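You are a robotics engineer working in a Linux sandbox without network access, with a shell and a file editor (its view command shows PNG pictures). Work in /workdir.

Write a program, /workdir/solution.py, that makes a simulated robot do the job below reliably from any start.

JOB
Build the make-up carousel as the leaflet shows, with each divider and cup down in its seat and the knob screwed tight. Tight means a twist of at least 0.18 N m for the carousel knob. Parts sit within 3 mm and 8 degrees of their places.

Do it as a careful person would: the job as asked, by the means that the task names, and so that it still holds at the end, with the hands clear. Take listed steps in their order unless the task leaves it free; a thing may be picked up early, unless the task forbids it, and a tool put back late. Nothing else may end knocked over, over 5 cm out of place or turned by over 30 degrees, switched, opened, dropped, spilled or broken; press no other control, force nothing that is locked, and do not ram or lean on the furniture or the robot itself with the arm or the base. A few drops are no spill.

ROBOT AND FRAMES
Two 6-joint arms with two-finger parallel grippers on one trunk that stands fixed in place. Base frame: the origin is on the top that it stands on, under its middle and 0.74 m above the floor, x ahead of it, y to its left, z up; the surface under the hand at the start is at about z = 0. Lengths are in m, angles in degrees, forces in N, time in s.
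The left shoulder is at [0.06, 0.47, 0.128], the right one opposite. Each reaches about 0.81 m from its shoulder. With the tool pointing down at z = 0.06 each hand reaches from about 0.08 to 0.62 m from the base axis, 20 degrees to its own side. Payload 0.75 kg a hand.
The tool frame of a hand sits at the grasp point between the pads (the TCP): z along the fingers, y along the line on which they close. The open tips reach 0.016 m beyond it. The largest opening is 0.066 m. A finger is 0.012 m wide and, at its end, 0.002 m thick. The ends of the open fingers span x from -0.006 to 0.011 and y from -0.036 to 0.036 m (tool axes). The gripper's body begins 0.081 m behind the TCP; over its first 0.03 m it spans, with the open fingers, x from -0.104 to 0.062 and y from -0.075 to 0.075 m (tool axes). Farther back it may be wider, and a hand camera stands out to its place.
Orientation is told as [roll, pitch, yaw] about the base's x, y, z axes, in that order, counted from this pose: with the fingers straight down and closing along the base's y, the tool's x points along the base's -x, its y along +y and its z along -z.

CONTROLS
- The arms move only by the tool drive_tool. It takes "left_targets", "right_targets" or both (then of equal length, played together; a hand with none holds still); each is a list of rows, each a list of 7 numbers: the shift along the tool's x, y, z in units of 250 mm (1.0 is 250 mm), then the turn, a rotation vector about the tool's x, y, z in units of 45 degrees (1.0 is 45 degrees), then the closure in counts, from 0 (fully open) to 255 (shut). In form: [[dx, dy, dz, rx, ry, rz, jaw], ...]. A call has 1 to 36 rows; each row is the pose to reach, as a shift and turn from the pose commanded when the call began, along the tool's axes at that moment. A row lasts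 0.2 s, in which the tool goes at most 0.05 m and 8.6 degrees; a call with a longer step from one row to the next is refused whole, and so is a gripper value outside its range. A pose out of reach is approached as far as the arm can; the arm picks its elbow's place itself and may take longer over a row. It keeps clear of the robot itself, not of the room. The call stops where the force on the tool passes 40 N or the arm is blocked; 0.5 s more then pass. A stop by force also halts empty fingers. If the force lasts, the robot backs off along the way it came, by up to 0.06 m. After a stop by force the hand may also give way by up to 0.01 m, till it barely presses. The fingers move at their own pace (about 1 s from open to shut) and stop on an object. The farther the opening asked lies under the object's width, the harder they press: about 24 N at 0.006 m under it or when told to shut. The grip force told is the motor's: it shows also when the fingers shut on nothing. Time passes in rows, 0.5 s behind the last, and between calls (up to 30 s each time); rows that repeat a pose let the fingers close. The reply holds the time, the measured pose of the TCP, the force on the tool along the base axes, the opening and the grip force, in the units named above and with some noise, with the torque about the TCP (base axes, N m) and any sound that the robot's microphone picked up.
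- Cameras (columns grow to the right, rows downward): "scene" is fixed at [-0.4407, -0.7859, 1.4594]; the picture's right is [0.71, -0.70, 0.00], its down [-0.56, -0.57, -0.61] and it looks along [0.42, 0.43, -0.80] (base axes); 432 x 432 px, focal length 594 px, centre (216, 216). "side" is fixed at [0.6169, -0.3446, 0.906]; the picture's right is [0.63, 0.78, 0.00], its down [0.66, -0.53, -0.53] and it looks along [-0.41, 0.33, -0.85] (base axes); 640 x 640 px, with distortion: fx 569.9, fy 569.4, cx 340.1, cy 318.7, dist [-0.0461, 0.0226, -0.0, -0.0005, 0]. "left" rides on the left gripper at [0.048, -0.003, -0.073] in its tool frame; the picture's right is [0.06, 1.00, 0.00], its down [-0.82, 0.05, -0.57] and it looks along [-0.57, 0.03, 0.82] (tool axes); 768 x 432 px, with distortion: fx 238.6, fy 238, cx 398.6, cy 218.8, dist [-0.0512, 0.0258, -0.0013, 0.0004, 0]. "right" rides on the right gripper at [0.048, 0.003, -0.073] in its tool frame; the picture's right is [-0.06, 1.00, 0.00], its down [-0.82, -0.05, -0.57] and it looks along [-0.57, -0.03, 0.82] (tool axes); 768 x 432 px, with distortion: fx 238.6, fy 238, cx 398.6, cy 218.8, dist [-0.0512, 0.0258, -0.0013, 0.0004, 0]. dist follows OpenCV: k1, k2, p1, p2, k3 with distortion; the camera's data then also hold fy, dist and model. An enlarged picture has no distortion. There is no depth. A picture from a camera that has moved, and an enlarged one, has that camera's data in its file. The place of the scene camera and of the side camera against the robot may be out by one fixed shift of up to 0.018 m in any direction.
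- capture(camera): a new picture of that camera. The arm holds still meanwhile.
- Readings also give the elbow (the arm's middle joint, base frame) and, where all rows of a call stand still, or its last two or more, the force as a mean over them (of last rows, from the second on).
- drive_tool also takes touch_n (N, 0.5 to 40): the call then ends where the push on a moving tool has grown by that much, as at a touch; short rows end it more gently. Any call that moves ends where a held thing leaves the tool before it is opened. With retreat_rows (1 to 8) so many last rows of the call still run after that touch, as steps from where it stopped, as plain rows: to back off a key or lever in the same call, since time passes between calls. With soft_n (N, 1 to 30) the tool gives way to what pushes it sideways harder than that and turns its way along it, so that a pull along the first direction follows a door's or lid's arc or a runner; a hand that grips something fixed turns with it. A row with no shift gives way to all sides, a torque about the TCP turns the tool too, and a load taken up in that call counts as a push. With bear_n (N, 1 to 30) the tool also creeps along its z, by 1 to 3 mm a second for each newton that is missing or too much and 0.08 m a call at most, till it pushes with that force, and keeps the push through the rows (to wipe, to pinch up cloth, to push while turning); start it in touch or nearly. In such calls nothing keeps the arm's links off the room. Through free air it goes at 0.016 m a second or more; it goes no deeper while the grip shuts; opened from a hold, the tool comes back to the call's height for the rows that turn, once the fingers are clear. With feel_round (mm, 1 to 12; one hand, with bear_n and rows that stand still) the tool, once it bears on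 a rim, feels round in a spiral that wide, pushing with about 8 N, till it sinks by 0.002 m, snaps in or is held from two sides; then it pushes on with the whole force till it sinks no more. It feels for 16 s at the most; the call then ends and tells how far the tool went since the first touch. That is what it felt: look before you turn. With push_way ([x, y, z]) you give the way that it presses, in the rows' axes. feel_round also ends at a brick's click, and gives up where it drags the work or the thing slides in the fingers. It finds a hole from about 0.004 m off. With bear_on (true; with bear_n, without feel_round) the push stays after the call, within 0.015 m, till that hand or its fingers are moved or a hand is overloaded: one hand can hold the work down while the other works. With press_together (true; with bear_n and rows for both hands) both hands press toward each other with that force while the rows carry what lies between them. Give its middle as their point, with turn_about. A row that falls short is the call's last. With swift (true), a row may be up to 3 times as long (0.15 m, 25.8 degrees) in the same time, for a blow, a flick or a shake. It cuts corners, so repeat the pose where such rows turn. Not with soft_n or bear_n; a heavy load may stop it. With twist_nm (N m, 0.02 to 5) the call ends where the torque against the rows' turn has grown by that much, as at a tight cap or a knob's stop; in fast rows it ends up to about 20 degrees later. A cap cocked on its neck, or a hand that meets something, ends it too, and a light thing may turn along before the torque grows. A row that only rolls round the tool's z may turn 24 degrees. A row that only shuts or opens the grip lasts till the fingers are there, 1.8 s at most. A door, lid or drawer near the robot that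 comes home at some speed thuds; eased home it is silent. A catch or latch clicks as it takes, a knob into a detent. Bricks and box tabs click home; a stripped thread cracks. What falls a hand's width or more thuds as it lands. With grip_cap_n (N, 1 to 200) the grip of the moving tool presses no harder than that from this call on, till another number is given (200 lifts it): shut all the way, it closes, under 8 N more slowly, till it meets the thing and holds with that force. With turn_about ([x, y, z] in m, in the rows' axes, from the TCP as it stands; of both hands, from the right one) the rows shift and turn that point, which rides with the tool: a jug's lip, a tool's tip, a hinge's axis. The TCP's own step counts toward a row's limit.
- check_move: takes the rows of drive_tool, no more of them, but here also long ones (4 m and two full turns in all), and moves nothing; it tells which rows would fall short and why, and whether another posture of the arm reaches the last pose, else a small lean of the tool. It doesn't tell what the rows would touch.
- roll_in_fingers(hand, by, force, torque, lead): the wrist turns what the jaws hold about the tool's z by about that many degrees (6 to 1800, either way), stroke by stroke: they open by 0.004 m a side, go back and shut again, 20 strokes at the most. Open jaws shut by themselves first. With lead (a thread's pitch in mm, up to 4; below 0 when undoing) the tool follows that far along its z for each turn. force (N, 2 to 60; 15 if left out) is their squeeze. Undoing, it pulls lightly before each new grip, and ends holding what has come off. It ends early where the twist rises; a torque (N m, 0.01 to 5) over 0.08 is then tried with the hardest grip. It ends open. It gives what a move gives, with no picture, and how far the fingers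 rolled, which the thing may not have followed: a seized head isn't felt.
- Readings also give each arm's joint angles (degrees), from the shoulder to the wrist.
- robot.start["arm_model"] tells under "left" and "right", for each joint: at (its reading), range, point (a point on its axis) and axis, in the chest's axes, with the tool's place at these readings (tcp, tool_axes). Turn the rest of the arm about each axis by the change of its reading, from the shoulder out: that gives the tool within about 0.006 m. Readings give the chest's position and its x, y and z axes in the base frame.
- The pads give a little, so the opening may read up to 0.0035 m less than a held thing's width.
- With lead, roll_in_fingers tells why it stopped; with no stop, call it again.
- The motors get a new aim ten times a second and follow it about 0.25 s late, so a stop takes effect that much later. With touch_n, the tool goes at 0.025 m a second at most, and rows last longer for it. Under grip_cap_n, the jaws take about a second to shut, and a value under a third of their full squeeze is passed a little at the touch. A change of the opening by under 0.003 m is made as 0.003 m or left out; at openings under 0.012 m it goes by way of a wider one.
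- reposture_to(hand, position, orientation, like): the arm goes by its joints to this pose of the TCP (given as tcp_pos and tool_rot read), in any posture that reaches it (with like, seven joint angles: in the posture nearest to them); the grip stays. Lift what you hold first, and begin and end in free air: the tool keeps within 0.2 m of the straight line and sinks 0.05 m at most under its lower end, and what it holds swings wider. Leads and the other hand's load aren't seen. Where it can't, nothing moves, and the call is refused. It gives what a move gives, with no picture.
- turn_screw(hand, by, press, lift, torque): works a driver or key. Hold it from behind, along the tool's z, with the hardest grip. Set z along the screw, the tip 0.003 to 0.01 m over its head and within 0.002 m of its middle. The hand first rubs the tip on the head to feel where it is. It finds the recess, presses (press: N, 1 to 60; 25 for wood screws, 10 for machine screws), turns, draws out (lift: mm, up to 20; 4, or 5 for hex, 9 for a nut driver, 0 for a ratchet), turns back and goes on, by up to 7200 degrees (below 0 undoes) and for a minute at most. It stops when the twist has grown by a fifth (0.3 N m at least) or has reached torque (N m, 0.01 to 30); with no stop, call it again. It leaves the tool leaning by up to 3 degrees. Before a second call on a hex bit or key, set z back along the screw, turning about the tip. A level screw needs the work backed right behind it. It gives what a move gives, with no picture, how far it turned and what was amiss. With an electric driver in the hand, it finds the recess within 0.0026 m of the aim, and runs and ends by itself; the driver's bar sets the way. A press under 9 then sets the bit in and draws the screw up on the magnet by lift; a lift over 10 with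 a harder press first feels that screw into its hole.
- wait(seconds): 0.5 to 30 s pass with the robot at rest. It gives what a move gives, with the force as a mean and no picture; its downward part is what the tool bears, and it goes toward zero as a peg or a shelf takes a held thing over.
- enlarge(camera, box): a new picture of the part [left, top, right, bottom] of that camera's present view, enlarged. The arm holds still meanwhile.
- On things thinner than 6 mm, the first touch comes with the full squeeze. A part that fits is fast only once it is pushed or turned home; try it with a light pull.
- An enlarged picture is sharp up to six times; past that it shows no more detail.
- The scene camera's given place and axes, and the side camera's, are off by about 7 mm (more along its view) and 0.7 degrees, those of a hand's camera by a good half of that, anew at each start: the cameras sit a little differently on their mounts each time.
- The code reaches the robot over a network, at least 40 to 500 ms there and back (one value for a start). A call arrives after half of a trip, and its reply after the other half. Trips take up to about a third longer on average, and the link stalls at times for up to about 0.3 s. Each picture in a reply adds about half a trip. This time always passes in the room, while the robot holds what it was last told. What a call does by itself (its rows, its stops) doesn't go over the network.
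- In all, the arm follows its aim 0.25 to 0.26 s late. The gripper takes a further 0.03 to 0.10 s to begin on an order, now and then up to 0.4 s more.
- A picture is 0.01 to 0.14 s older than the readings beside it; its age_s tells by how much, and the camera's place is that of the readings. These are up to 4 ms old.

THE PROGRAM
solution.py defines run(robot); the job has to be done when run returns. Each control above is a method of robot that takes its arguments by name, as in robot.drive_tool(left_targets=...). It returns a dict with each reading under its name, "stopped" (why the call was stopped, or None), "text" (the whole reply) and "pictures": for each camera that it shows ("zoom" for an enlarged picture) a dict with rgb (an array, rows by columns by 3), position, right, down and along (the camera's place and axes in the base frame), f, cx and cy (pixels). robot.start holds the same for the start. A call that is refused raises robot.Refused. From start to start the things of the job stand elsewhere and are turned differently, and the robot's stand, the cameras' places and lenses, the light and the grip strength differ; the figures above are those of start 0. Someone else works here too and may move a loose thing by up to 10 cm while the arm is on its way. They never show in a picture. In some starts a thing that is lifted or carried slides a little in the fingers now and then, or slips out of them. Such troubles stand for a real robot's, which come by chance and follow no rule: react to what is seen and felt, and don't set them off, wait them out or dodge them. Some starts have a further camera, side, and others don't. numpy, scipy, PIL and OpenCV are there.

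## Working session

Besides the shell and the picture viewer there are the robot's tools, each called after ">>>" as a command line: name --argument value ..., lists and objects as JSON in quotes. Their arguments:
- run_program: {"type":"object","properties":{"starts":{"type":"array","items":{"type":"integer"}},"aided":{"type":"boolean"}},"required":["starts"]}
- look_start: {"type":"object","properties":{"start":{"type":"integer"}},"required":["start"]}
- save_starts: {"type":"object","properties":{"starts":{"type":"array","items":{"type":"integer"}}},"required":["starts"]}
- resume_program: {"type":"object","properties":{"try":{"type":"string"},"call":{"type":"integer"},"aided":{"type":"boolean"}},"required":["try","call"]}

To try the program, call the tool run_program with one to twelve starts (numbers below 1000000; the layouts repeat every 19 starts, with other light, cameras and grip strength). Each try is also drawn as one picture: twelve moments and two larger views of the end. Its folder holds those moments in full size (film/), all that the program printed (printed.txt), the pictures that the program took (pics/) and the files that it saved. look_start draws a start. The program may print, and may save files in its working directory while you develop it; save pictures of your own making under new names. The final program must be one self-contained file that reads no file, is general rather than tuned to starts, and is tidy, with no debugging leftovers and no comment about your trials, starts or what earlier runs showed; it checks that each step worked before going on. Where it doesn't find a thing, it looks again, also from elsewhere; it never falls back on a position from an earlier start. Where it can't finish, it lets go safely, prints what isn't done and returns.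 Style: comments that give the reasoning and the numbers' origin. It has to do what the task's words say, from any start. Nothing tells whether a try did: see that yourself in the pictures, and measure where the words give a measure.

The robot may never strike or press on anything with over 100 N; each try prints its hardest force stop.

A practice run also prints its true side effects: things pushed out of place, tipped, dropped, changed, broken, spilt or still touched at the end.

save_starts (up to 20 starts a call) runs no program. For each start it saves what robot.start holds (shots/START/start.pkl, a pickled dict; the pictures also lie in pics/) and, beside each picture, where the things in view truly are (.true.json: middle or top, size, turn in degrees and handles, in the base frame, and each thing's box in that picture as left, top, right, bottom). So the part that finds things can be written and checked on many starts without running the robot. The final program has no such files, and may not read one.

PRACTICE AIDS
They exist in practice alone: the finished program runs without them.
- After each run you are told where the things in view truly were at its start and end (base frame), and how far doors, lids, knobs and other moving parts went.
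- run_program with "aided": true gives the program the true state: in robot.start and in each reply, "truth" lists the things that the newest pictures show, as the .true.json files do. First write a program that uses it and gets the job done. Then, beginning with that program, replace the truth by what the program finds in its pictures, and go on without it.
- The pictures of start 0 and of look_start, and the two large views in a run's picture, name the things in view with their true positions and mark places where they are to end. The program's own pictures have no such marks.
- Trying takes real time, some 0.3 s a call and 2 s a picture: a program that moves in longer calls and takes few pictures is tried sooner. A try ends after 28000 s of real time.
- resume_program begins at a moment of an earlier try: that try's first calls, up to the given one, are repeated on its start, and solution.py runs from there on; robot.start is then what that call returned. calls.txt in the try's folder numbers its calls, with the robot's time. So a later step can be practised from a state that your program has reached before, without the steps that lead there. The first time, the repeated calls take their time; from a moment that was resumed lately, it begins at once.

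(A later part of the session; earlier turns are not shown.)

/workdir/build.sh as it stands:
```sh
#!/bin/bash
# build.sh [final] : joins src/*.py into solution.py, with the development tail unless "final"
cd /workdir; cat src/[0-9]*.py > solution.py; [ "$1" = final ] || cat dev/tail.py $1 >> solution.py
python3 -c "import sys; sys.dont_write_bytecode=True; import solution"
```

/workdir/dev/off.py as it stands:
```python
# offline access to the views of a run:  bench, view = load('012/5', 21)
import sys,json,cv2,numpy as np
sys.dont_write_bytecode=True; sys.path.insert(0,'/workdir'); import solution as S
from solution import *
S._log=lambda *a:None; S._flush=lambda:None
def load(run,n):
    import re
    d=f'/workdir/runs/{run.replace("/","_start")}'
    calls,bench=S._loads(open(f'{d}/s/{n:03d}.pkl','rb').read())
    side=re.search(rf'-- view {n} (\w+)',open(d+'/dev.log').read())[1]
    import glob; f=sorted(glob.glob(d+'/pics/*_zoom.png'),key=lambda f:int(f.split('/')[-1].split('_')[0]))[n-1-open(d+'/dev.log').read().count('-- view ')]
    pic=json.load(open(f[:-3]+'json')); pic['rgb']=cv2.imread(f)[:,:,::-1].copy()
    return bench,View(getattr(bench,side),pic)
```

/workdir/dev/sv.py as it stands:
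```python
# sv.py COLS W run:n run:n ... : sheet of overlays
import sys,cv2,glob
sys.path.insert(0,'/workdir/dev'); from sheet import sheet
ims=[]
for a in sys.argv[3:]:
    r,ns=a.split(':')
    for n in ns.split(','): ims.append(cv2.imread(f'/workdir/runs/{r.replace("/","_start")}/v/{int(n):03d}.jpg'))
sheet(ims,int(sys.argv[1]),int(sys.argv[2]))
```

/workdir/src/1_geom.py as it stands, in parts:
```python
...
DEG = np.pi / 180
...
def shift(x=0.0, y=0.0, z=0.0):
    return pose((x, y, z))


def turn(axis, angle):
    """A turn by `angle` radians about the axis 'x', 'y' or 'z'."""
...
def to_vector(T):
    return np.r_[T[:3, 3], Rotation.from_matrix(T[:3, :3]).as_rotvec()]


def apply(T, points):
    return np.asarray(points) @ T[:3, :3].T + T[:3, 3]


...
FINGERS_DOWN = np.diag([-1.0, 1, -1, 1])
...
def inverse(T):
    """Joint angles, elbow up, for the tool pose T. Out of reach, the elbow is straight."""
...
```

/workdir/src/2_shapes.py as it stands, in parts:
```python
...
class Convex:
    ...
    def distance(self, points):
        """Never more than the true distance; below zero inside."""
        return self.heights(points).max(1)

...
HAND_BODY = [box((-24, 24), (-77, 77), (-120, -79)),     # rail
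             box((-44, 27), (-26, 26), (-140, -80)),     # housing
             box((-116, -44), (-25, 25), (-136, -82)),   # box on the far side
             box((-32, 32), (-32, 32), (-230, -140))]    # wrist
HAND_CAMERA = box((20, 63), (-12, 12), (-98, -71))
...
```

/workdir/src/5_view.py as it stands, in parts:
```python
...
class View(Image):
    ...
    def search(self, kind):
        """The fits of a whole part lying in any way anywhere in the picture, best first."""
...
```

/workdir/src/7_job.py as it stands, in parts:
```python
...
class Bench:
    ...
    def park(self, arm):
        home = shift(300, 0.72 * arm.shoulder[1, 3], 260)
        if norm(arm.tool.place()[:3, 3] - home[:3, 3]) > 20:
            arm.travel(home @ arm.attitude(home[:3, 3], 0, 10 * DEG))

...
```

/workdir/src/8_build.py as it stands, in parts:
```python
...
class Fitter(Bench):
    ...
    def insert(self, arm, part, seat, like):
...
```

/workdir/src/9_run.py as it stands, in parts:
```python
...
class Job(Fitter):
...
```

```bash
cd /workdir; grep -n -E "^-- view|dish" runs/028_start48/dev.log | grep -B1 dish | cut -c1-150 | head -20; grep -n -E "^-- view|sleeve" runs/028_start45/dev.log | grep -B1 sleeve | cut -c1-150 | head -36
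cat > dev/x_body.py <<'EOF'
def _run(robot):
    job = Job(robot); arm = job.right; job.park(arm); out = []
    for head in 20, 100:
      for z in 25, 70, 130, 200:
        for tilt in -20, 0, 25:
          for roll in 0, 45, 90, 135, 170:
            rs = np.arange(260, 50, -6)
            Ts = [shift(60, -470, 0) @ turn('z', head * DEG) @ shift(r, 0, z) @ turn('y', -tilt * DEG) @ FINGERS_DOWN @ turn('z', roll * DEG) for r in rs]
            rows = [(to_vector(inv(arm.command) @ T) / np.repeat([250, 45 * DEG], 3)).tolist() + [0] for T in Ts]
            try: r = robot.r.check_move(right_targets=rows)
            except robot.Refused as e: r = {'text': str(e)}
            out.append((head, z, tilt, roll, r['text']))
    _pk.dump(out, open('body.pkl', 'wb')); print(out[0], out[7])
EOF
./build.sh dev/x_body.py
```

```text
60:-- view 18 right f=455 call 49 cpu 7
64:   search dish 0.51 [ 409. -150.    2.] lean 177 cov 0.52 col 0.97
73:-- view 19 right f=560 call 51 cpu 10
80:   search dish 0.41 [ 383. -276.   26.] lean 166 cov 0.95 col 0.99
86:-- view 20 right f=528 call 53 cpu 16
88:   search dish 0.90 [ 403. -151.    8.] lean 179 cov 1.00 col 0.98
95:-- view 21 right f=470 call 55 cpu 20
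96:   match dish 0.74 n=84 d [-0.24 -0.35 -0.47 -2.84  0.3   2.23] sd [ 0.67  0.65  1.19  1.42  0.86 10.02]
--
138:-- view 26 right f=447 call 67 cpu 35
141:   match dish 0.63 n=83 d [ 0.42  0.18  0.45  0.22 -0.23 -5.89] sd [ 0.7   0.61  1.01  0.79  0.63 10.01]
142:   match dish 0.53 n=87 d [-0.46  0.73  3.14  2.77 -0.11  6.7 ] sd [ 5.03  5.02  5.09  5.05  5.03 11.19]
143:   match dish 0.65 n=87 d [-2.3   3.6   4.11  0.35 -0.93  4.33] sd [ 5.03  5.02  5.09  5.05  5.03 11.19]
--
183:-- view 33 right f=452 call 85 cpu 40
186:   match dish 0.75 n=110 d [-0.18  0.08  0.34  0.4  -0.07 -8.49] sd [ 0.55  0.56  0.7   0.64  0.52 10.01]
190:-- view 34 right f=452 call 87 cpu 41
191:   match dish 0.88 n=98 d [-0.08 -0.07  0.07 -0.18  0.12 -3.5 ] sd [ 0.64  0.64  0.69  0.55  0.48 10.01]
--
1588:-- view 229 right f=426 call 948 cpu 118
55:-- view 17 right f=519 call 47 cpu 5
59:   search sleeve 0.42 [ 178. -221.   11.] lean 79 cov 0.91 col 0.47
61:-- view 18 right f=459 call 49 cpu 7
65:   search sleeve 0.69 [ 308. -235.   12.] lean 90 cov 0.74 col 0.94
66:   search sleeve 0.64 [ 282. -127.   19.] lean 62 cov 0.80 col 0.75
67:   search sleeve 0.57 [ 320. -236.    6.] lean 90 cov 0.60 col 0.92
68:   search sleeve 0.52 [  9. -45.  19.] lean 63 cov 0.80 col 0.67
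69:   search sleeve 0.50 [ 321. -146.   16.] lean 72 cov 1.00 col 0.53
71:-- view 19 right f=539 call 51 cpu 10
74:   match sleeve 0.42 n=127 d [-1.5   0.57  2.59 -0.46 -0.07  2.58] sd [6.62 4.7  0.58 0.66 0.66 2.  ]
75:   match sleeve 0.52 n=121 d [-5.48  1.84 13.69 -1.16 -5.56  2.4 ] sd [8.29 6.85 5.02 5.03 5.03 5.38]
76:   match sleeve 0.57 n=121 d [-6.73  0.84  0.01 -0.06  0.13 11.61] sd [8.29 6.85 5.02 5.03 5.03 5.38]
77:   LOSE sleeve [ 308. -235.   12.]
78:   match sleeve 0.41 n=97 d [-2.14  0.37  1.24  0.73  0.75  1.88] sd [4.38 1.12 0.51 0.79 0.86 1.86]
79:   match sleeve 0.63 n=124 d [-4.95  0.5   2.43 -5.91 -2.41  8.29] sd [6.64 5.11 5.01 5.05 5.06 5.33]
80:   match sleeve 0.62 n=125 d [-0.93 -0.13  0.01 -0.33 -0.03  1.13] sd [6.64 5.11 5.01 5.05 5.06 5.33]
81:   SURPRISE sleeve
85:   search sleeve 0.79 [ 306. -229.   24.] lean 0 cov 1.00 col 0.97
86:   search sleeve 0.68 [ 279. -128.   25.] lean 4 cov 0.77 col 0.97
87:   search sleeve 0.57 [ 311. -112.   18.] lean 64 cov 0.95 col 0.60
88:   search sleeve 0.50 [ 312. -219.   -7.] lean 85 cov 1.00 col 0.55
90:-- view 20 right f=516 call 53 cpu 16
95:   search sleeve 0.73 [ 534. -138.   17.] lean 63 cov 0.98 col 0.70
96:   search sleeve 0.63 [ 535. -110.    9.] lean 87 cov 1.00 col 0.71
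97:   search sleeve 0.59 [ 510. -142.   19.] lean 67 cov 1.00 col 0.95
98:   search sleeve 0.58 [ 502. -208.   36.] lean 67 cov 1.00 col 0.95
99:   search sleeve 0.56 [ 509. -207.   19.] lean 68 cov 1.00 col 0.93
100:   search sleeve 0.54 [ 524. -142.   35.] lean 63 cov 0.98 col 0.67
102:-- view 21 right f=482 call 55 cpu 20
103:   match sleeve 0.25 n=73 d [-7.94  1.93 -1.79 -0.27  0.31  1.06] sd [2.6  0.82 0.73 0.64 0.7  0.92]
104:   match sleeve 0.39 n=44 d [-6.96  0.29 -6.76  0.11 -2.14 -4.25] sd [5.62 5.05 5.04 5.03 5.04 5.08]
105:   match sleeve 0.41 n=44 d [-0.76  0.09  0.47 -0.24  0.13 -1.94] sd [5.62 5.05 5.04 5.03 5.04 5.08]
107:   search sleeve 0.47 [316.  20.  15.] lean 68 cov 0.85 col 0.79
110:-- view 22 left f=532 call 58 cpu 23
114:   search sleeve 0.64 [528. 111.  28.] lean 63 cov 0.91 col 0.92
115:   search sleeve 0.56 [503. 181.  31.] lean 67 cov 1.00 col 0.57
```

>>> run_program --starts '[0]' --aided true

```text
start 0: the program ran to its end; ended at 69 s after 121 calls; force stops 0; side effects: none; picture: runs/029_start0/film.png
truly, at the start (base frame, m): carousel foot middle [0.33, 0.024, 0.026], turned -95.0 degrees; glide ring middle [0.259, 0.141, 0.011], turned -18.0 degrees; turntable tray middle [0.391, 0.27, 0.079], turned -87.0 degrees; carousel divider middle [0.231, 0.373, 0.035], turned 3.0 degrees; carousel divider middle [0.233, 0.324, 0.035], turned 3.0 degrees; carousel divider middle [0.235, 0.274, 0.035], turned 3.0 degrees; carousel divider middle [0.238, 0.224, 0.035], turned 3.0 degrees; carousel sleeve middle [0.275, -0.087, 0.023], turned -70.0 degrees; cup tray middle [0.408, -0.257, 0.016], turned -90.0 degrees; brush cup middle [0.181, -0.156, 0.027], turned 139.0 degrees; brush cup middle [0.258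, -0.153, 0.029], turned -70.0 degrees; brush cup middle [0.221, -0.249, 0.029], turned 169.0 degrees; brush cup middle [0.225, -0.377, 0.023], turned 96.0 degrees; carousel sleeve middle [0.422, -0.15, 0.023], turned 131.0 degrees; ring dish middle [0.471, -0.064, 0.013], turned -179.0 degrees; carousel knob middle [0.482, 0.049, 0.016], turned 162.0 degrees
truly, at the end (base frame, m): carousel foot middle [0.33, 0.024, 0.026], turned -95.0 degrees; glide ring middle [0.259, 0.141, 0.011], turned -18.0 degrees; turntable tray middle [0.391, 0.27, 0.079], turned -87.0 degrees; carousel divider middle [0.231, 0.373, 0.035], turned 3.0 degrees; carousel divider middle [0.233, 0.324, 0.035], turned 3.0 degrees; carousel divider middle [0.235, 0.274, 0.035], turned 3.0 degrees; carousel divider middle [0.238, 0.224, 0.035], turned 3.0 degrees; carousel sleeve middle [0.275, -0.087, 0.023], turned -70.0 degrees; cup tray middle [0.408, -0.257, 0.016], turned -90.0 degrees; brush cup middle [0.181, -0.156, 0.027], turned 139.0 degrees; brush cup middle [0.258, -0.153, 0.029], turned -70.0 degrees; brush cup middle [0.221, -0.249, 0.029], turned 169.0 degrees; brush cup middle [0.225, -0.377, 0.023], turned 96.0 degrees; carousel sleeve middle [0.422, -0.15, 0.023], turned 131.0 degrees; ring dish middle [0.471, -0.064, 0.013], turned -179.0 degrees; carousel knob middle [0.482, 0.049, 0.016], turned 162.0 degrees
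(20, 25, -20, 0, "right hand would fall short: row 25, 26, 27, 28, 29, 30, 31, 32, 33, 34, 35 (row 25: the arm would meet the robot's body; short by 0.004 m and 0.0 degrees; no clear posture reaches the last pose from here)") (20, 25, 0, 90, "right hand would fall short: row 16, 17, 18, 19, 20, 21, 22, 23, 24, 25, 26, 27, 28, 29, 30, 31, 32, 33, 34, 35 (row 16: the arm would meet the robot's body; short by 0.004 m and 0.0 degrees; no clear posture reaches the last pose from here)")
```

```bash
cd /workdir; cat > /tmp/t.py <<'EOF'
import pickle,re,sys; sys.path.insert(0,'/workdir/dev')
from off import *
out=pickle.load(open('/workdir/runs/029_start0/body.pkl','rb'))
rs=np.arange(260,50,-6)
for head,z,tilt,roll,t in out:
    if head!=20: continue
    m=re.search(r'\(row (\d+): ([^;]*); short by ([\d.]+)',t)
    if not m: print(head,z,tilt,roll,t[:60]); continue
    r=rs[int(m[1])-1]+1000*float(m[3]); T=shift(r,0,z-128)@turn('y',-tilt*DEG)@FINGERS_DOWN@turn('z',roll*DEG)
    q=inverse(T)/DEG
    ds=[]
    for b in HAND_BODY+[HAND_CAMERA]:
        ax=np.c_[np.zeros(40),np.zeros(40),np.linspace(-128,0,40)]
        ds.append(round(b.distance(apply(inv(T),ax)).min()))
    print(z,tilt,roll,int(r),m[2][:34],q.round()[[1,2,4]],ds)
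EOF
python3 /tmp/t.py; rm -f pics/o.png; python3 dev/sv.py 2 640 028/48:20,34 028/45:18,19
```

```text
25 -20 0 120 the arm would meet the robot's bod [ -3. 140.  63.] [97, 95, 148, 108, 67]
25 -20 45 144 the arm would meet the robot's bod [  2. 136.  63.] [84, 82, 138, 92, 91]
25 -20 90 155 the arm would meet the robot's bod [  4. 134.  63.] [86, 123, 125, 135, 132]
25 -20 135 153 the arm would meet the robot's bod [  3. 134.  63.] [89, 88, 89, 96, 122]
25 -20 170 125 the arm would meet the robot's bod [ -2. 139.  63.] [100, 85, 33, 111, 131]
25 0 0 136 the arm would meet the robot's bod [-17. 148.  49.] [112, 109, 180, 104, 73]
25 0 45 168 the arm would meet the robot's bod [-10. 143.  47.] [95, 93, 163, 87, 107]
25 0 90 174 the arm would meet the robot's bod [ -8. 142.  47.] [97, 148, 149, 142, 162]
25 0 135 174 the arm would meet the robot's bod [ -8. 142.  47.] [99, 97, 98, 91, 143]
25 0 170 149 the arm would meet the robot's bod [-14. 146.  48.] [123, 103, 31, 115, 167]
25 25 0 206 the arm would meet the robot's bod [-17. 152.  19.] [119, 116, 187, 111, 82]
25 25 45 197 the arm would meet the robot's bod [-19. 154.  20.] [71, 69, 139, 63, 83]
25 25 90 223 the arm would meet the robot's bod [-12. 150.  18.] [82, 133, 134, 127, 147]
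25 25 135 223 the arm would meet the robot's bod [-12. 150.  18.] [88, 86, 87, 80, 132]
25 25 170 261 the arm would meet the robot's bod [ -4. 143.  16.] [166, 146, 74, 158, 210]
70 -20 0 125 the arm would meet the robot's bod [-10. 135.  75.] [101, 99, 152, 128, 71]
70 -20 45 144 the arm would meet the robot's bod [ -6. 132.  74.] [83, 82, 138, 135, 91]
70 -20 90 154 the arm would meet the robot's bod [ -4. 130.  74.] [85, 123, 124, 138, 131]
70 -20 135 146 the arm would meet the robot's bod [ -6. 131.  74.] [85, 83, 84, 135, 118]
70 -20 170 125 the arm would meet the robot's bod [-10. 135.  75.] [100, 86, 70, 128, 130]
70 0 0 124 the arm would meet the robot's bod [-29. 144.  65.] [100, 97, 168, 92, 61]
70 0 45 149 the arm would meet the robot's bod [-22. 140.  62.] [81, 79, 149, 82, 93]
70 0 90 162 the arm would meet the robot's bod [-19. 138.  60.] [85, 136, 137, 130, 150]
70 0 135 154 the arm would meet the robot's bod [-21. 140.  61.] [85, 83, 84, 82, 129]
70 0 170 128 the arm would meet the robot's bod [-28. 143.  65.] [102, 82, 24, 94, 146]
70 25 0 138 the arm would meet the robot's bod [-51. 154.  52.] [77, 74, 145, 69, 38]
70 25 45 174 the arm would meet the robot's bod [-37. 151.  41.] [70, 68, 138, 62, 82]
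70 25 90 183 the arm would meet the robot's bod [-34. 150.  39.] [64, 115, 116, 109, 129]
70 25 135 181 the arm would meet the robot's bod [-35. 150.  40.] [75, 73, 74, 67, 119]
70 25 170 192 the arm would meet the robot's bod [-31. 149.  37.] [123, 103, 31, 115, 167]
130 -20 0 60 the arm would meet the robot's bod [-32. 136.  97.] [101, 102, 104, 162, 93]
130 -20 45 69 the arm would meet the robot's bod [-30. 135.  95.] [104, 105, 107, 165, 96]
130 -20 90 68 the arm would meet the robot's bod [-30. 135.  96.] [104, 105, 107, 165, 96]
130 -20 135 67 the arm would meet the robot's bod [-31. 135.  96.] [104, 105, 107, 165, 96]
20 130 -20 170 every row is in reach
130 0 0 59 the arm would meet the robot's bod [-52. 139.  92.] [81, 82, 103, 142, 73]
130 0 45 85 the arm would meet the robot's bod [-45. 138.  87.] [81, 82, 104, 142, 73]
130 0 90 91 the arm would meet the robot's bod [-43. 137.  86.] [81, 82, 84, 142, 79]
130 0 135 83 the arm would meet the robot's bod [-45. 138.  87.] [81, 82, 84, 142, 79]
20 130 0 170 every row is in reach
130 25 0 66 the arm would meet the robot's bod [-65. 145. 125.] [53, 54, 105, 114, 45]
130 25 45 89 the arm can't take that pose from  [-69. 145.  79.] [43, 44, 102, 104, 46]
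130 25 90 98 the arm would meet the robot's bod [-66. 145.  77.] [39, 64, 65, 100, 78]
130 25 135 95 the arm would meet the robot's bod [-67. 145.  78.] [41, 42, 44, 102, 81]
130 25 170 137 the arm would meet the robot's bod [-54. 143.  66.] [99, 79, 26, 91, 143]
20 200 -20 0 every row is in reach
20 200 -20 45 every row is in reach
20 200 -20 90 every row is in reach
20 200 -20 135 every row is in reach
20 200 -20 170 every row is in reach
20 200 0 0 every row is in reach
20 200 0 45 every row is in reach
20 200 0 90 every row is in reach
20 200 0 135 every row is in reach
20 200 0 170 every row is in reach
20 200 25 0 every row is in reach
200 25 45 90 the arm can't take that pose from  [-63. 131.  87.] [106, 107, 123, 167, 98]
20 200 25 90 every row is in reach
200 25 135 90 the arm can't take that pose from  [-63. 131.  87.] [106, 107, 109, 167, 99]
20 200 25 170 every row is in reach
```

View /workdir/pics/o.png

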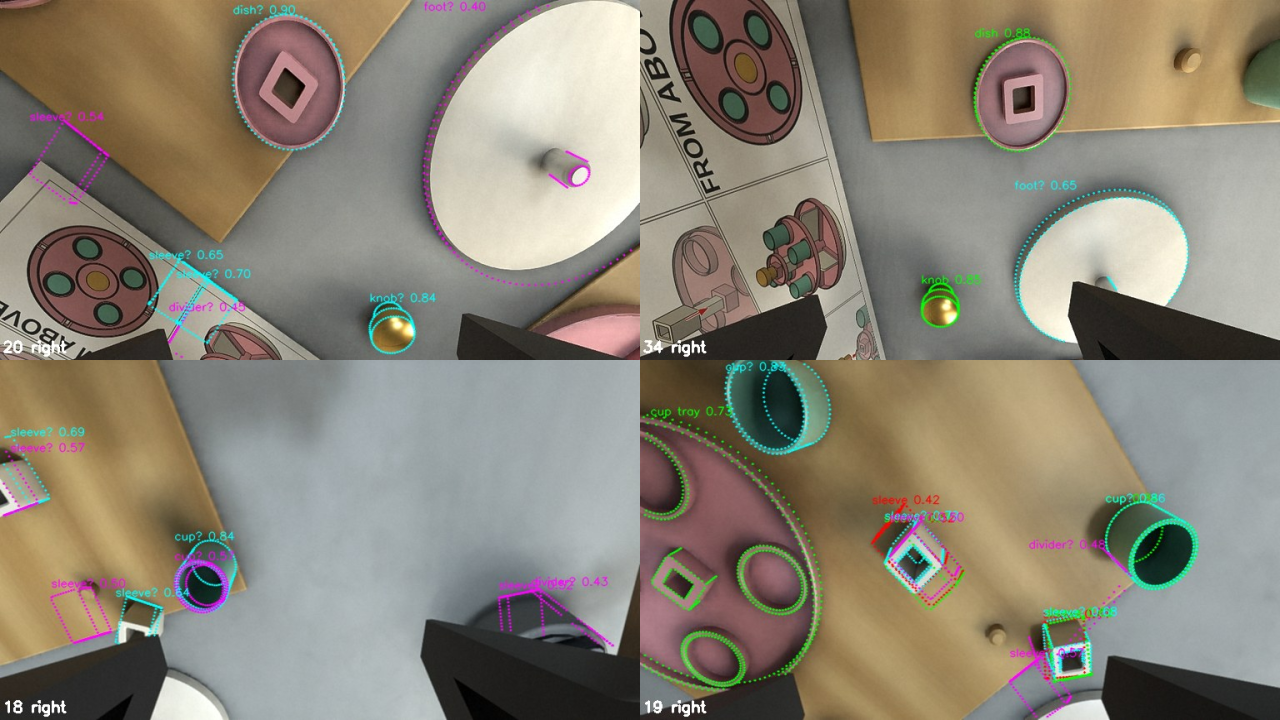

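```bash
cd /workdir; ls; wc -l src/*.py dev/*; cat build.sh
```

```text
build.sh
dev
ov.py
pics
runs
shots
solution.py
src
start0
    106 src/1_geom.py
    280 src/2_shapes.py
    128 src/3_filter.py
    123 src/4_vision.py
    247 src/5_view.py
    275 src/6_arm.py
    143 src/7_job.py
    223 src/8_build.py
    151 src/9_run.py
     19 dev/V.pkl
     25 dev/V2.pkl
     90 dev/V3.pkl
     90 dev/V4.pkl
      0 dev/__pycache__
     37 dev/base0.py
     20 dev/chk.py
      8 dev/ed.py
    167 dev/fit0.py
     37 dev/geo.py
     18 dev/kin0.py
      6 dev/mk.py
     13 dev/off.py
      9 dev/sheet.py
     40 dev/shp.py
      4 dev/sum.sh
      8 dev/sv.py
     21 dev/t1.py
     44 dev/t10.py
     20 dev/t11.py
     19 dev/t2.py
     12 dev/t20.py
     38 dev/t21.py
      6 dev/t22.py
     18 dev/t23.py
     18 dev/t24.py
      9 dev/t25.py
      7 dev/t3.py
     16 dev/t4.py
     14 dev/t5.py
     26 dev/t6.py
      7 dev/t7.py
     12 dev/t8.py
     42 dev/t9.py
    158 dev/tail.py
      8 dev/x.py
     13 dev/x_body.py
      4 dev/x_knob.py
     14 dev/x_servo.py
     10 dev/x_survey.py
   2803 total
#!/bin/bash
# build.sh [final] : joins src/*.py into solution.py, with the development tail unless "final"
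cd /workdir; cat src/[0-9]*.py > solution.py; [ "$1" = final ] || cat dev/tail.py $1 >> solution.py
python3 -c "import sys; sys.dont_write_bytecode=True; import solution"wc: dev/__pycache__: Is a directory
```

```bash
cd /workdir; cat src/1_geom.py src/2_shapes.py
```

```text
import functools
import itertools

import cv2
import numpy as np
from numpy.linalg import inv, norm
from scipy.spatial import ConvexHull
from scipy.spatial.transform import Rotation

# ---------------------------------------------------------------------------
# Poses (4 x 4 matrices, lengths in mm) and the arm's kinematics
# ---------------------------------------------------------------------------

DEG = np.pi / 180
IDENTITY = np.eye(4)


def pose(position=(0, 0, 0), rotation=np.eye(3)):
    T = IDENTITY.copy()
    T[:3, :3], T[:3, 3] = rotation, position
    return T


def shift(x=0.0, y=0.0, z=0.0):
    return pose((x, y, z))


def turn(axis, angle):
    """A turn by `angle` radians about the axis 'x', 'y' or 'z'."""
    i, j = {'x': (1, 2), 'y': (2, 0), 'z': (0, 1)}[axis]
    T = IDENTITY.copy()
    T[i, i] = T[j, j] = np.cos(angle)
    T[j, i], T[i, j] = np.sin(angle), -np.sin(angle)
    return T


def from_vector(v):
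    """The pose for a shift v[:3] and a rotation vector v[3:]."""
    return pose(v[:3], cv2.Rodrigues(np.array(v[3:], float))[0])


def to_vector(T):
    return np.r_[T[:3, 3], Rotation.from_matrix(T[:3, :3]).as_rotvec()]


def apply(T, points):
    return np.asarray(points) @ T[:3, :3].T + T[:3, 3]


def adjoint(T):
    """Carries a small motion (shift, turn) from T's own axes to the outer frame."""
    x, y, z = T[:3, 3]
    A = np.zeros((6, 6))
    A[:3, :3] = A[3:, 3:] = T[:3, :3]
    A[:3, 3:] = np.array([[0, -z, y], [z, 0, -x], [-y, x, 0]]) @ T[:3, :3]
    return A


def lean(T):
    """The angle between T's z axis and the z axis of the outer frame."""
    return np.arccos(np.clip(T[2, 2], -1, 1))


def bearing(vector):
    return np.arctan2(vector[1], vector[0])


def spread(xy, z, tilt, yaw):
    """Standard deviations of a pose in its own axes, from mm and degrees."""
    return np.array([xy, xy, z, tilt * DEG, tilt * DEG, yaw * DEG])


FINGERS_DOWN = np.diag([-1.0, 1, -1, 1])
# From arm_model: the shoulders, and the lengths of upper arm, forearm and wrist to TCP.
SHOULDER = {'left': np.array([60.0, 470, 128]), 'right': np.array([60.0, -470, 128])}
UPPER_ARM, FOREARM, HAND_LENGTH = 305.94, 300.0, 199.7
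JOINT_AXES = 'zyyzyz'


def joint_frames(q):
    """The frame of each joint, from the shoulder, for the joint angles q."""
    T, frames = IDENTITY, []
    for axis, angle, length in zip(JOINT_AXES, q, (0, 0, UPPER_ARM, FOREARM, 0, 0)):
        link = turn(axis, angle)
        link[2, 3] = length
        T = T @ link
        frames.append(T)
    return frames


def forward(q):
    """The tool's pose, from the shoulder."""
    return joint_frames(q)[-1] @ shift(z=HAND_LENGTH)


def inverse(T):
    """Joint angles, elbow up, for the tool pose T. Out of reach, the elbow is straight."""
    wrist = T[:3, 3] - T[:3, 2] * HAND_LENGTH
    cosine = (wrist @ wrist - UPPER_ARM**2 - FOREARM**2) / (2 * UPPER_ARM * FOREARM)
    waist, elbow = bearing(wrist), np.arccos(np.clip(cosine, -1, 1))
    shoulder = (np.arctan2(norm(wrist[:2]), wrist[2])
                - np.arctan2(FOREARM * np.sin(elbow), UPPER_ARM + FOREARM * np.cos(elbow)))
    M = (turn('z', waist) @ turn('y', shoulder + elbow)).T[:3, :3] @ T[:3, :3]
    return np.array([waist, shoulder, elbow, np.arctan2(M[1, 2], M[0, 2]),
                     np.arccos(np.clip(M[2, 2], -1, 1)), np.arctan2(M[2, 1], -M[2, 0])])


# ---------------------------------------------------------------------------
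# Shapes of the parts and of the hand
# ---------------------------------------------------------------------------

class Shape:
    """A part as sampled edges, to match with pictures, and solids, which hide what is behind.

    Its origin is the middle of its underside and z is its axis. Where an edge borders a narrow
    top face, `dark` points to the darker side: that tells apart two edges 2 mm from each other.
    """

    def __init__(self, colour, radius, height, symmetry):
        self.colour, self.radius, self.height = colour, radius, height
        self.symmetry = symmetry  # equal positions in one turn about z; 0 for a round part
        self.middle = np.array([0, 0, height / 2])
        self.reach = np.hypot(radius, height / 2)
        self.edges = np.zeros((0, 3, 3))  # per sample: point, tangent, dark
        self.barrels, self.solids = [], []

    def add(self, points, tangents, dark):
        samples = np.stack(np.broadcast_arrays(points, tangents, dark), 1)
        self.edges = np.concatenate([self.edges, samples])

    def circle(self, radius, z, dark=0, at=(0, 0)):
        count = int(14 * np.sqrt(radius))
        angle = np.linspace(0, 2 * np.pi, count, endpoint=False)
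        out = np.c_[np.cos(angle), np.sin(angle), np.zeros(count)]
        self.add(out * radius + [*at, z], np.cross([0, 0, 1], out), out * dark)

    def line(self, a, b, dark=(0, 0, 0), copies=1):
        """A straight edge, with copies evenly spaced round z."""
        a, b = np.array(a, float), np.array(b, float)
        points = np.linspace(a, b, int(2.4 * np.sqrt(norm(b - a))))
        for k in range(copies):
            R = turn('z', 2 * np.pi * k / copies)[:3, :3]
            self.add(points @ R.T, R @ (b - a) / norm(b - a), R @ dark)

    def square(self, half, z, dark=0):
        """The straight stretches of a square with rounded corners."""
        self.line((half, -0.75 * half, z), (half, 0.75 * half, z), (dark, 0, 0), copies=4)

    def tube(self, radius, low, high, bore=0, at=(0, 0), outline=False):
        self.solids.append((through_disc, np.array(at), radius, bore, low, high))
        if outline:
            self.barrels.append((radius, low + 1.5, high - 1.5))

    def block(self, half, low, high, bore=0, at=(0, 0)):
        self.solids.append((through_rectangle, np.array(at), np.array(half), bore, low, high))

    def samples(self, eye):
        """The edge samples that the part itself leaves visible from `eye`."""
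        found = [self.edges]
        for radius, low, high in self.barrels:
            graze = np.arccos(radius / max(radius, norm(eye[:2])))
            for angle in bearing(eye) + np.array([graze, -graze]):
                side = np.zeros((int(2.4 * np.sqrt(high - low)), 3, 3))
                side[:, 0, :2] = radius * np.cos(angle), radius * np.sin(angle)
                side[:, 0, 2], side[:, 1, 2] = np.linspace(low, high, len(side)), 1
                found.append(side)
        found = np.concatenate(found)
        return found[~self.hides(found[:, 0], eye)]

    def cloud(self):
        """Points about 5 mm apart on the edges and walls, to keep the hand away from."""
        points = [self.edges[:, 0]]
        for through, at, outer, _, low, high in self.solids:
            angle = np.linspace(0, 2 * np.pi, 8 + int(np.max(outer)), endpoint=False)
            out = np.c_[np.cos(angle), np.sin(angle)] + 1e-6
            wall = at + out * through(0 * out, out, outer)[1][:, None]
            points += [np.c_[wall, np.full(len(wall), z)] for z in np.arange(high, low, -8)]
        points = np.concatenate(points)
        return points[np.unique(np.round(points / 4), axis=0, return_index=True)[1]]

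    def hull(self):
        """A simple convex body round the part: its outermost points in 50 directions."""
        directions = [(np.cos(a), np.sin(a), z) for a in np.arange(12) * 30 * DEG
                      for z in (-2, -0.5, 0.5, 2)] + [(0, 0, 1), (0, 0, -1)]
        return Convex(self.cloud[np.unique((self.cloud @ np.transpose(directions)).argmax(0))])

    def hides(self, points, eye, grow=-0.25):
        """Which points lie behind a solid. Solids shrink a little so as not to hide their edges."""
        rays = eye - points
        rays[abs(rays) < 1e-6] = 1e-6
        hidden = np.zeros(len(points), bool)
        for through, at, outer, bore, low, high in self.solids:
            flat = points[:, :2] - at, rays[:, :2]
            enter, leave = through(*flat, outer + grow)
            ends = (np.array([[low - grow], [high + grow]]) - points[:, 2]) / rays[:, 2]
            enter = np.maximum(np.maximum(enter, ends.min(0)), 0)
            leave = np.minimum(np.minimum(leave, ends.max(0)), 1)
            hit = enter < leave
            if bore:
                bore_enter, bore_leave = through(*flat, bore - grow)
                hit &= (bore_enter > enter) | (bore_leave < leave)
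            hidden |= hit
        return hidden


def through_disc(start, ray, radius):
    """Where along each ray it enters and leaves a disc round the origin."""
    a, b = (ray * ray).sum(1), (start * ray).sum(1)
    root = np.sqrt(np.maximum(b * b - a * ((start * start).sum(1) - radius**2), 0))
    return (-b - root) / a, (-b + root) / a


def through_rectangle(start, ray, half):
    a, b = (-half - start) / ray, (half - start) / ray
    return np.minimum(a, b).max(1), np.maximum(a, b).min(1)


# The parts' measures are taken from enlarged pictures. Chamfered rims show 0.6 mm under the top.

def foot_shape():
    shape = Shape('white', 68, 51, 0)
    shape.circle(68, 0)
    shape.circle(66.2, 12, dark=1)
    shape.tube(66.2, 0, 12)
    shape.tube(6, 12, 50.5, outline=True)  # the pin
    shape.circle(4, 51)
    return shape


def ring_shape():
    shape = Shape('dark', 21, 9, 0)
    for radius, z in (21, 0), (21, 9), (7.5, 9), (6.5, 8):
        shape.circle(radius, z)
    shape.tube(21, 0, 9, bore=7.5)
    shape.tube(21, 0, 8, bore=6.5)
    return shape


def tray_shape(radius, rim, height):
    """The floor and the rim, 2 mm wide, of the turntable, the cup tray and the dish."""
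    shape = Shape('pink', radius, height, 4)
    shape.circle(radius, rim, dark=1)
    shape.circle(radius - 2.05, rim, dark=-1)
    shape.circle(radius, 0.3)
    shape.circle(radius - 2.05, FLOOR)
    shape.tube(radius, 0, rim, bore=radius - 2.05)
    shape.tube(radius, 0, FLOOR)
    return shape


def turntable_shape():
    shape = tray_shape(85, 15.4, 146)
    shape.circle(15.9, 29.4, dark=1)
    shape.tube(15.9, 13, 29.4, outline=True)
    for side in 1, -1:  # the rails of the four slots
        shape.line((19, side * 2.47, 13.6), (79, side * 2.47, 13.6), (0, -side, 0), copies=4)
        shape.line((19, side * 5.26, 13.6), (79, side * 5.26, 13.6), (0, side, 0), copies=4)
        shape.block((83, 1.4), 0, 13.6, at=(0, side * 3.87))
        shape.block((1.4, 83), 0, 13.6, at=(side * 3.87, 0))
    for low in 33, 81:  # the post
        shape.line((5.8, 5.8, low), (5.8, 5.8, low + 46), copies=4)
    shape.square(4.5, 133, dark=1)
    shape.block((5.8, 5.8), 0, 131.5)
    shape.tube(2.95, 133, 146, outline=True)  # the stud
    shape.circle(2, 146)
    return shape


def with_hub(shape):
    """Adds the square hub of the cup tray and the dish."""
    shape.square(11.05, shape.height, dark=1)
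    shape.square(6.25, shape.height, dark=-1)
    shape.line((10.5, 10.5, 5), (10.5, 10.5, shape.height - 1), copies=4)
    shape.block((10.5, 10.5), 0, shape.height, bore=6.25)
    return shape


def cup_tray_shape():
    shape = with_hub(tray_shape(74, 11.4, 20))
    for seat in itertools.product((SEAT, -SEAT), repeat=2):
        shape.circle(19.05, 12.6, dark=1, at=seat)
        shape.circle(16.6, 12.6, dark=-1, at=seat)
        shape.tube(19.05, 0, 12.6, bore=16.6, at=seat)
    return shape


def sleeve_shape():
    shape = Shape('cream', 15, 34, 4)
    for half, z in (11, 34), (7.3, 34), (6.3, 33), (11, 0), (7.3, 0), (6.3, 1):
        shape.square(half, z)
    shape.line((10.5, 10.5, 2), (10.5, 10.5, 32), copies=4)
    shape.block((10.5, 10.5), 0, 34, bore=7.3)
    shape.block((10.5, 10.5), 1, 33, bore=6.3)
    return shape


def divider_shape():
    shape = Shape('cream', 31.5, 58, 2)
    for side in 1, -1:
        shape.line((side * 31.4, 1.9, 6), (side * 31.4, 1.9, 52), copies=2)
    for z in 0.2, 57.8:
        shape.line((-25, 1.9, z), (25, 1.9, z), copies=2)
    shape.block((31.4, 1.9), 0.2, 57.8)
    return shape


def cup_shape():
    shape = Shape('green', 16, 46, 0)
    shape.circle(16, 46, dark=1)
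    shape.circle(14.4, 46, dark=-1)
    shape.circle(16, 1)
    shape.circle(14.4, FLOOR)
    shape.tube(16, 1, 46, bore=14.4, outline=True)
    shape.tube(15, 1, FLOOR)
    return shape


def knob_shape():
    shape = Shape('gold', 15, 31, 0)
    for radius, z in (10.4, 0), (10.4, 14.5), (15, 17.1), (15, 28.2):
        shape.circle(radius, z)
    shape.tube(10.4, 0, 16, outline=True)
    shape.tube(15, 17.1, 28.2, outline=True)
    shape.tube(10, 28, 30)  # the dome
    return shape


FLOOR = 3.0             # thickness of the trays' floors
SEAT = 50 / np.sqrt(2)  # the cups' seats lie 50 mm out, on the hub's diagonals
SHAPES = {'foot': foot_shape(), 'ring': ring_shape(), 'turntable': turntable_shape(),
          'sleeve': sleeve_shape(), 'divider': divider_shape(), 'cup tray': cup_tray_shape(),
          'cup': cup_shape(), 'dish': with_hub(tray_shape(28, 9.4, 16)), 'knob': knob_shape()}


class Convex:
    """The convex hull of some corners, as the planes of its faces."""

    def __init__(self, corners):
        self.corners = np.array(corners, float)
        self.planes = np.unique(ConvexHull(self.corners).equations.round(4), axis=0)

    def heights(self, points):
        return points @ self.planes[:, :3].T + self.planes[:, 3]

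    def distance(self, points):
        """Never more than the true distance; below zero inside."""
        return self.heights(points).max(1)

    def hides(self, points, eye, grow):
        start, end = self.heights(points) - grow, self.heights(eye) - grow
        with np.errstate(divide='ignore', invalid='ignore'):
            crossing = start / (start - end)
        enter = np.where(start > 0, np.where(end > 0, 2, crossing), 0).max(1)
        return enter < np.where((start <= 0) & (end > 0), crossing, 1).min(1)


def box(x, y, z):
    return Convex(list(itertools.product(x, y, z)))


# The hand in its tool frame, within the envelope of the robot's description, as pictures show it.
TIP = 16.0
OPEN = 66.0
HAND_BODY = [box((-24, 24), (-77, 77), (-120, -79)),     # rail
             box((-44, 27), (-26, 26), (-140, -80)),     # housing
             box((-116, -44), (-25, 25), (-136, -82)),   # box on the far side
             box((-32, 32), (-32, 32), (-230, -140))]    # wrist
HAND_CAMERA = box((20, 63), (-12, 12), (-98, -71))
# A finger is a wedge. Each section is z, the ends in x, and its inner and outer face from the pad.
FINGER_SECTIONS = [(TIP, -6.5, 6.5, 0, 3), (-40, -24, 20, 5, 25), (-54, -28, 28, 6, 26),
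                   (-80, -24, 24, 6, 26)]
FINGERS = {sign: [Convex([(x, sign * y, z) for z, x0, x1, y0, y1 in pair
                          for x in (x0, x1) for y in (y0, y1)])
                  for pair in zip(FINGER_SECTIONS, FINGER_SECTIONS[1:])] for sign in (1, -1)}


def finger_bodies(gap):
    """The convex pieces of both fingers, each with its offset in the tool frame."""
    return [(piece, np.array([0, sign * gap / 2, 0])) for sign in (1, -1) for piece in FINGERS[sign]]


def hand_bodies(gap):
    return finger_bodies(gap) + [(body, np.zeros(3)) for body in HAND_BODY + [HAND_CAMERA]]
```

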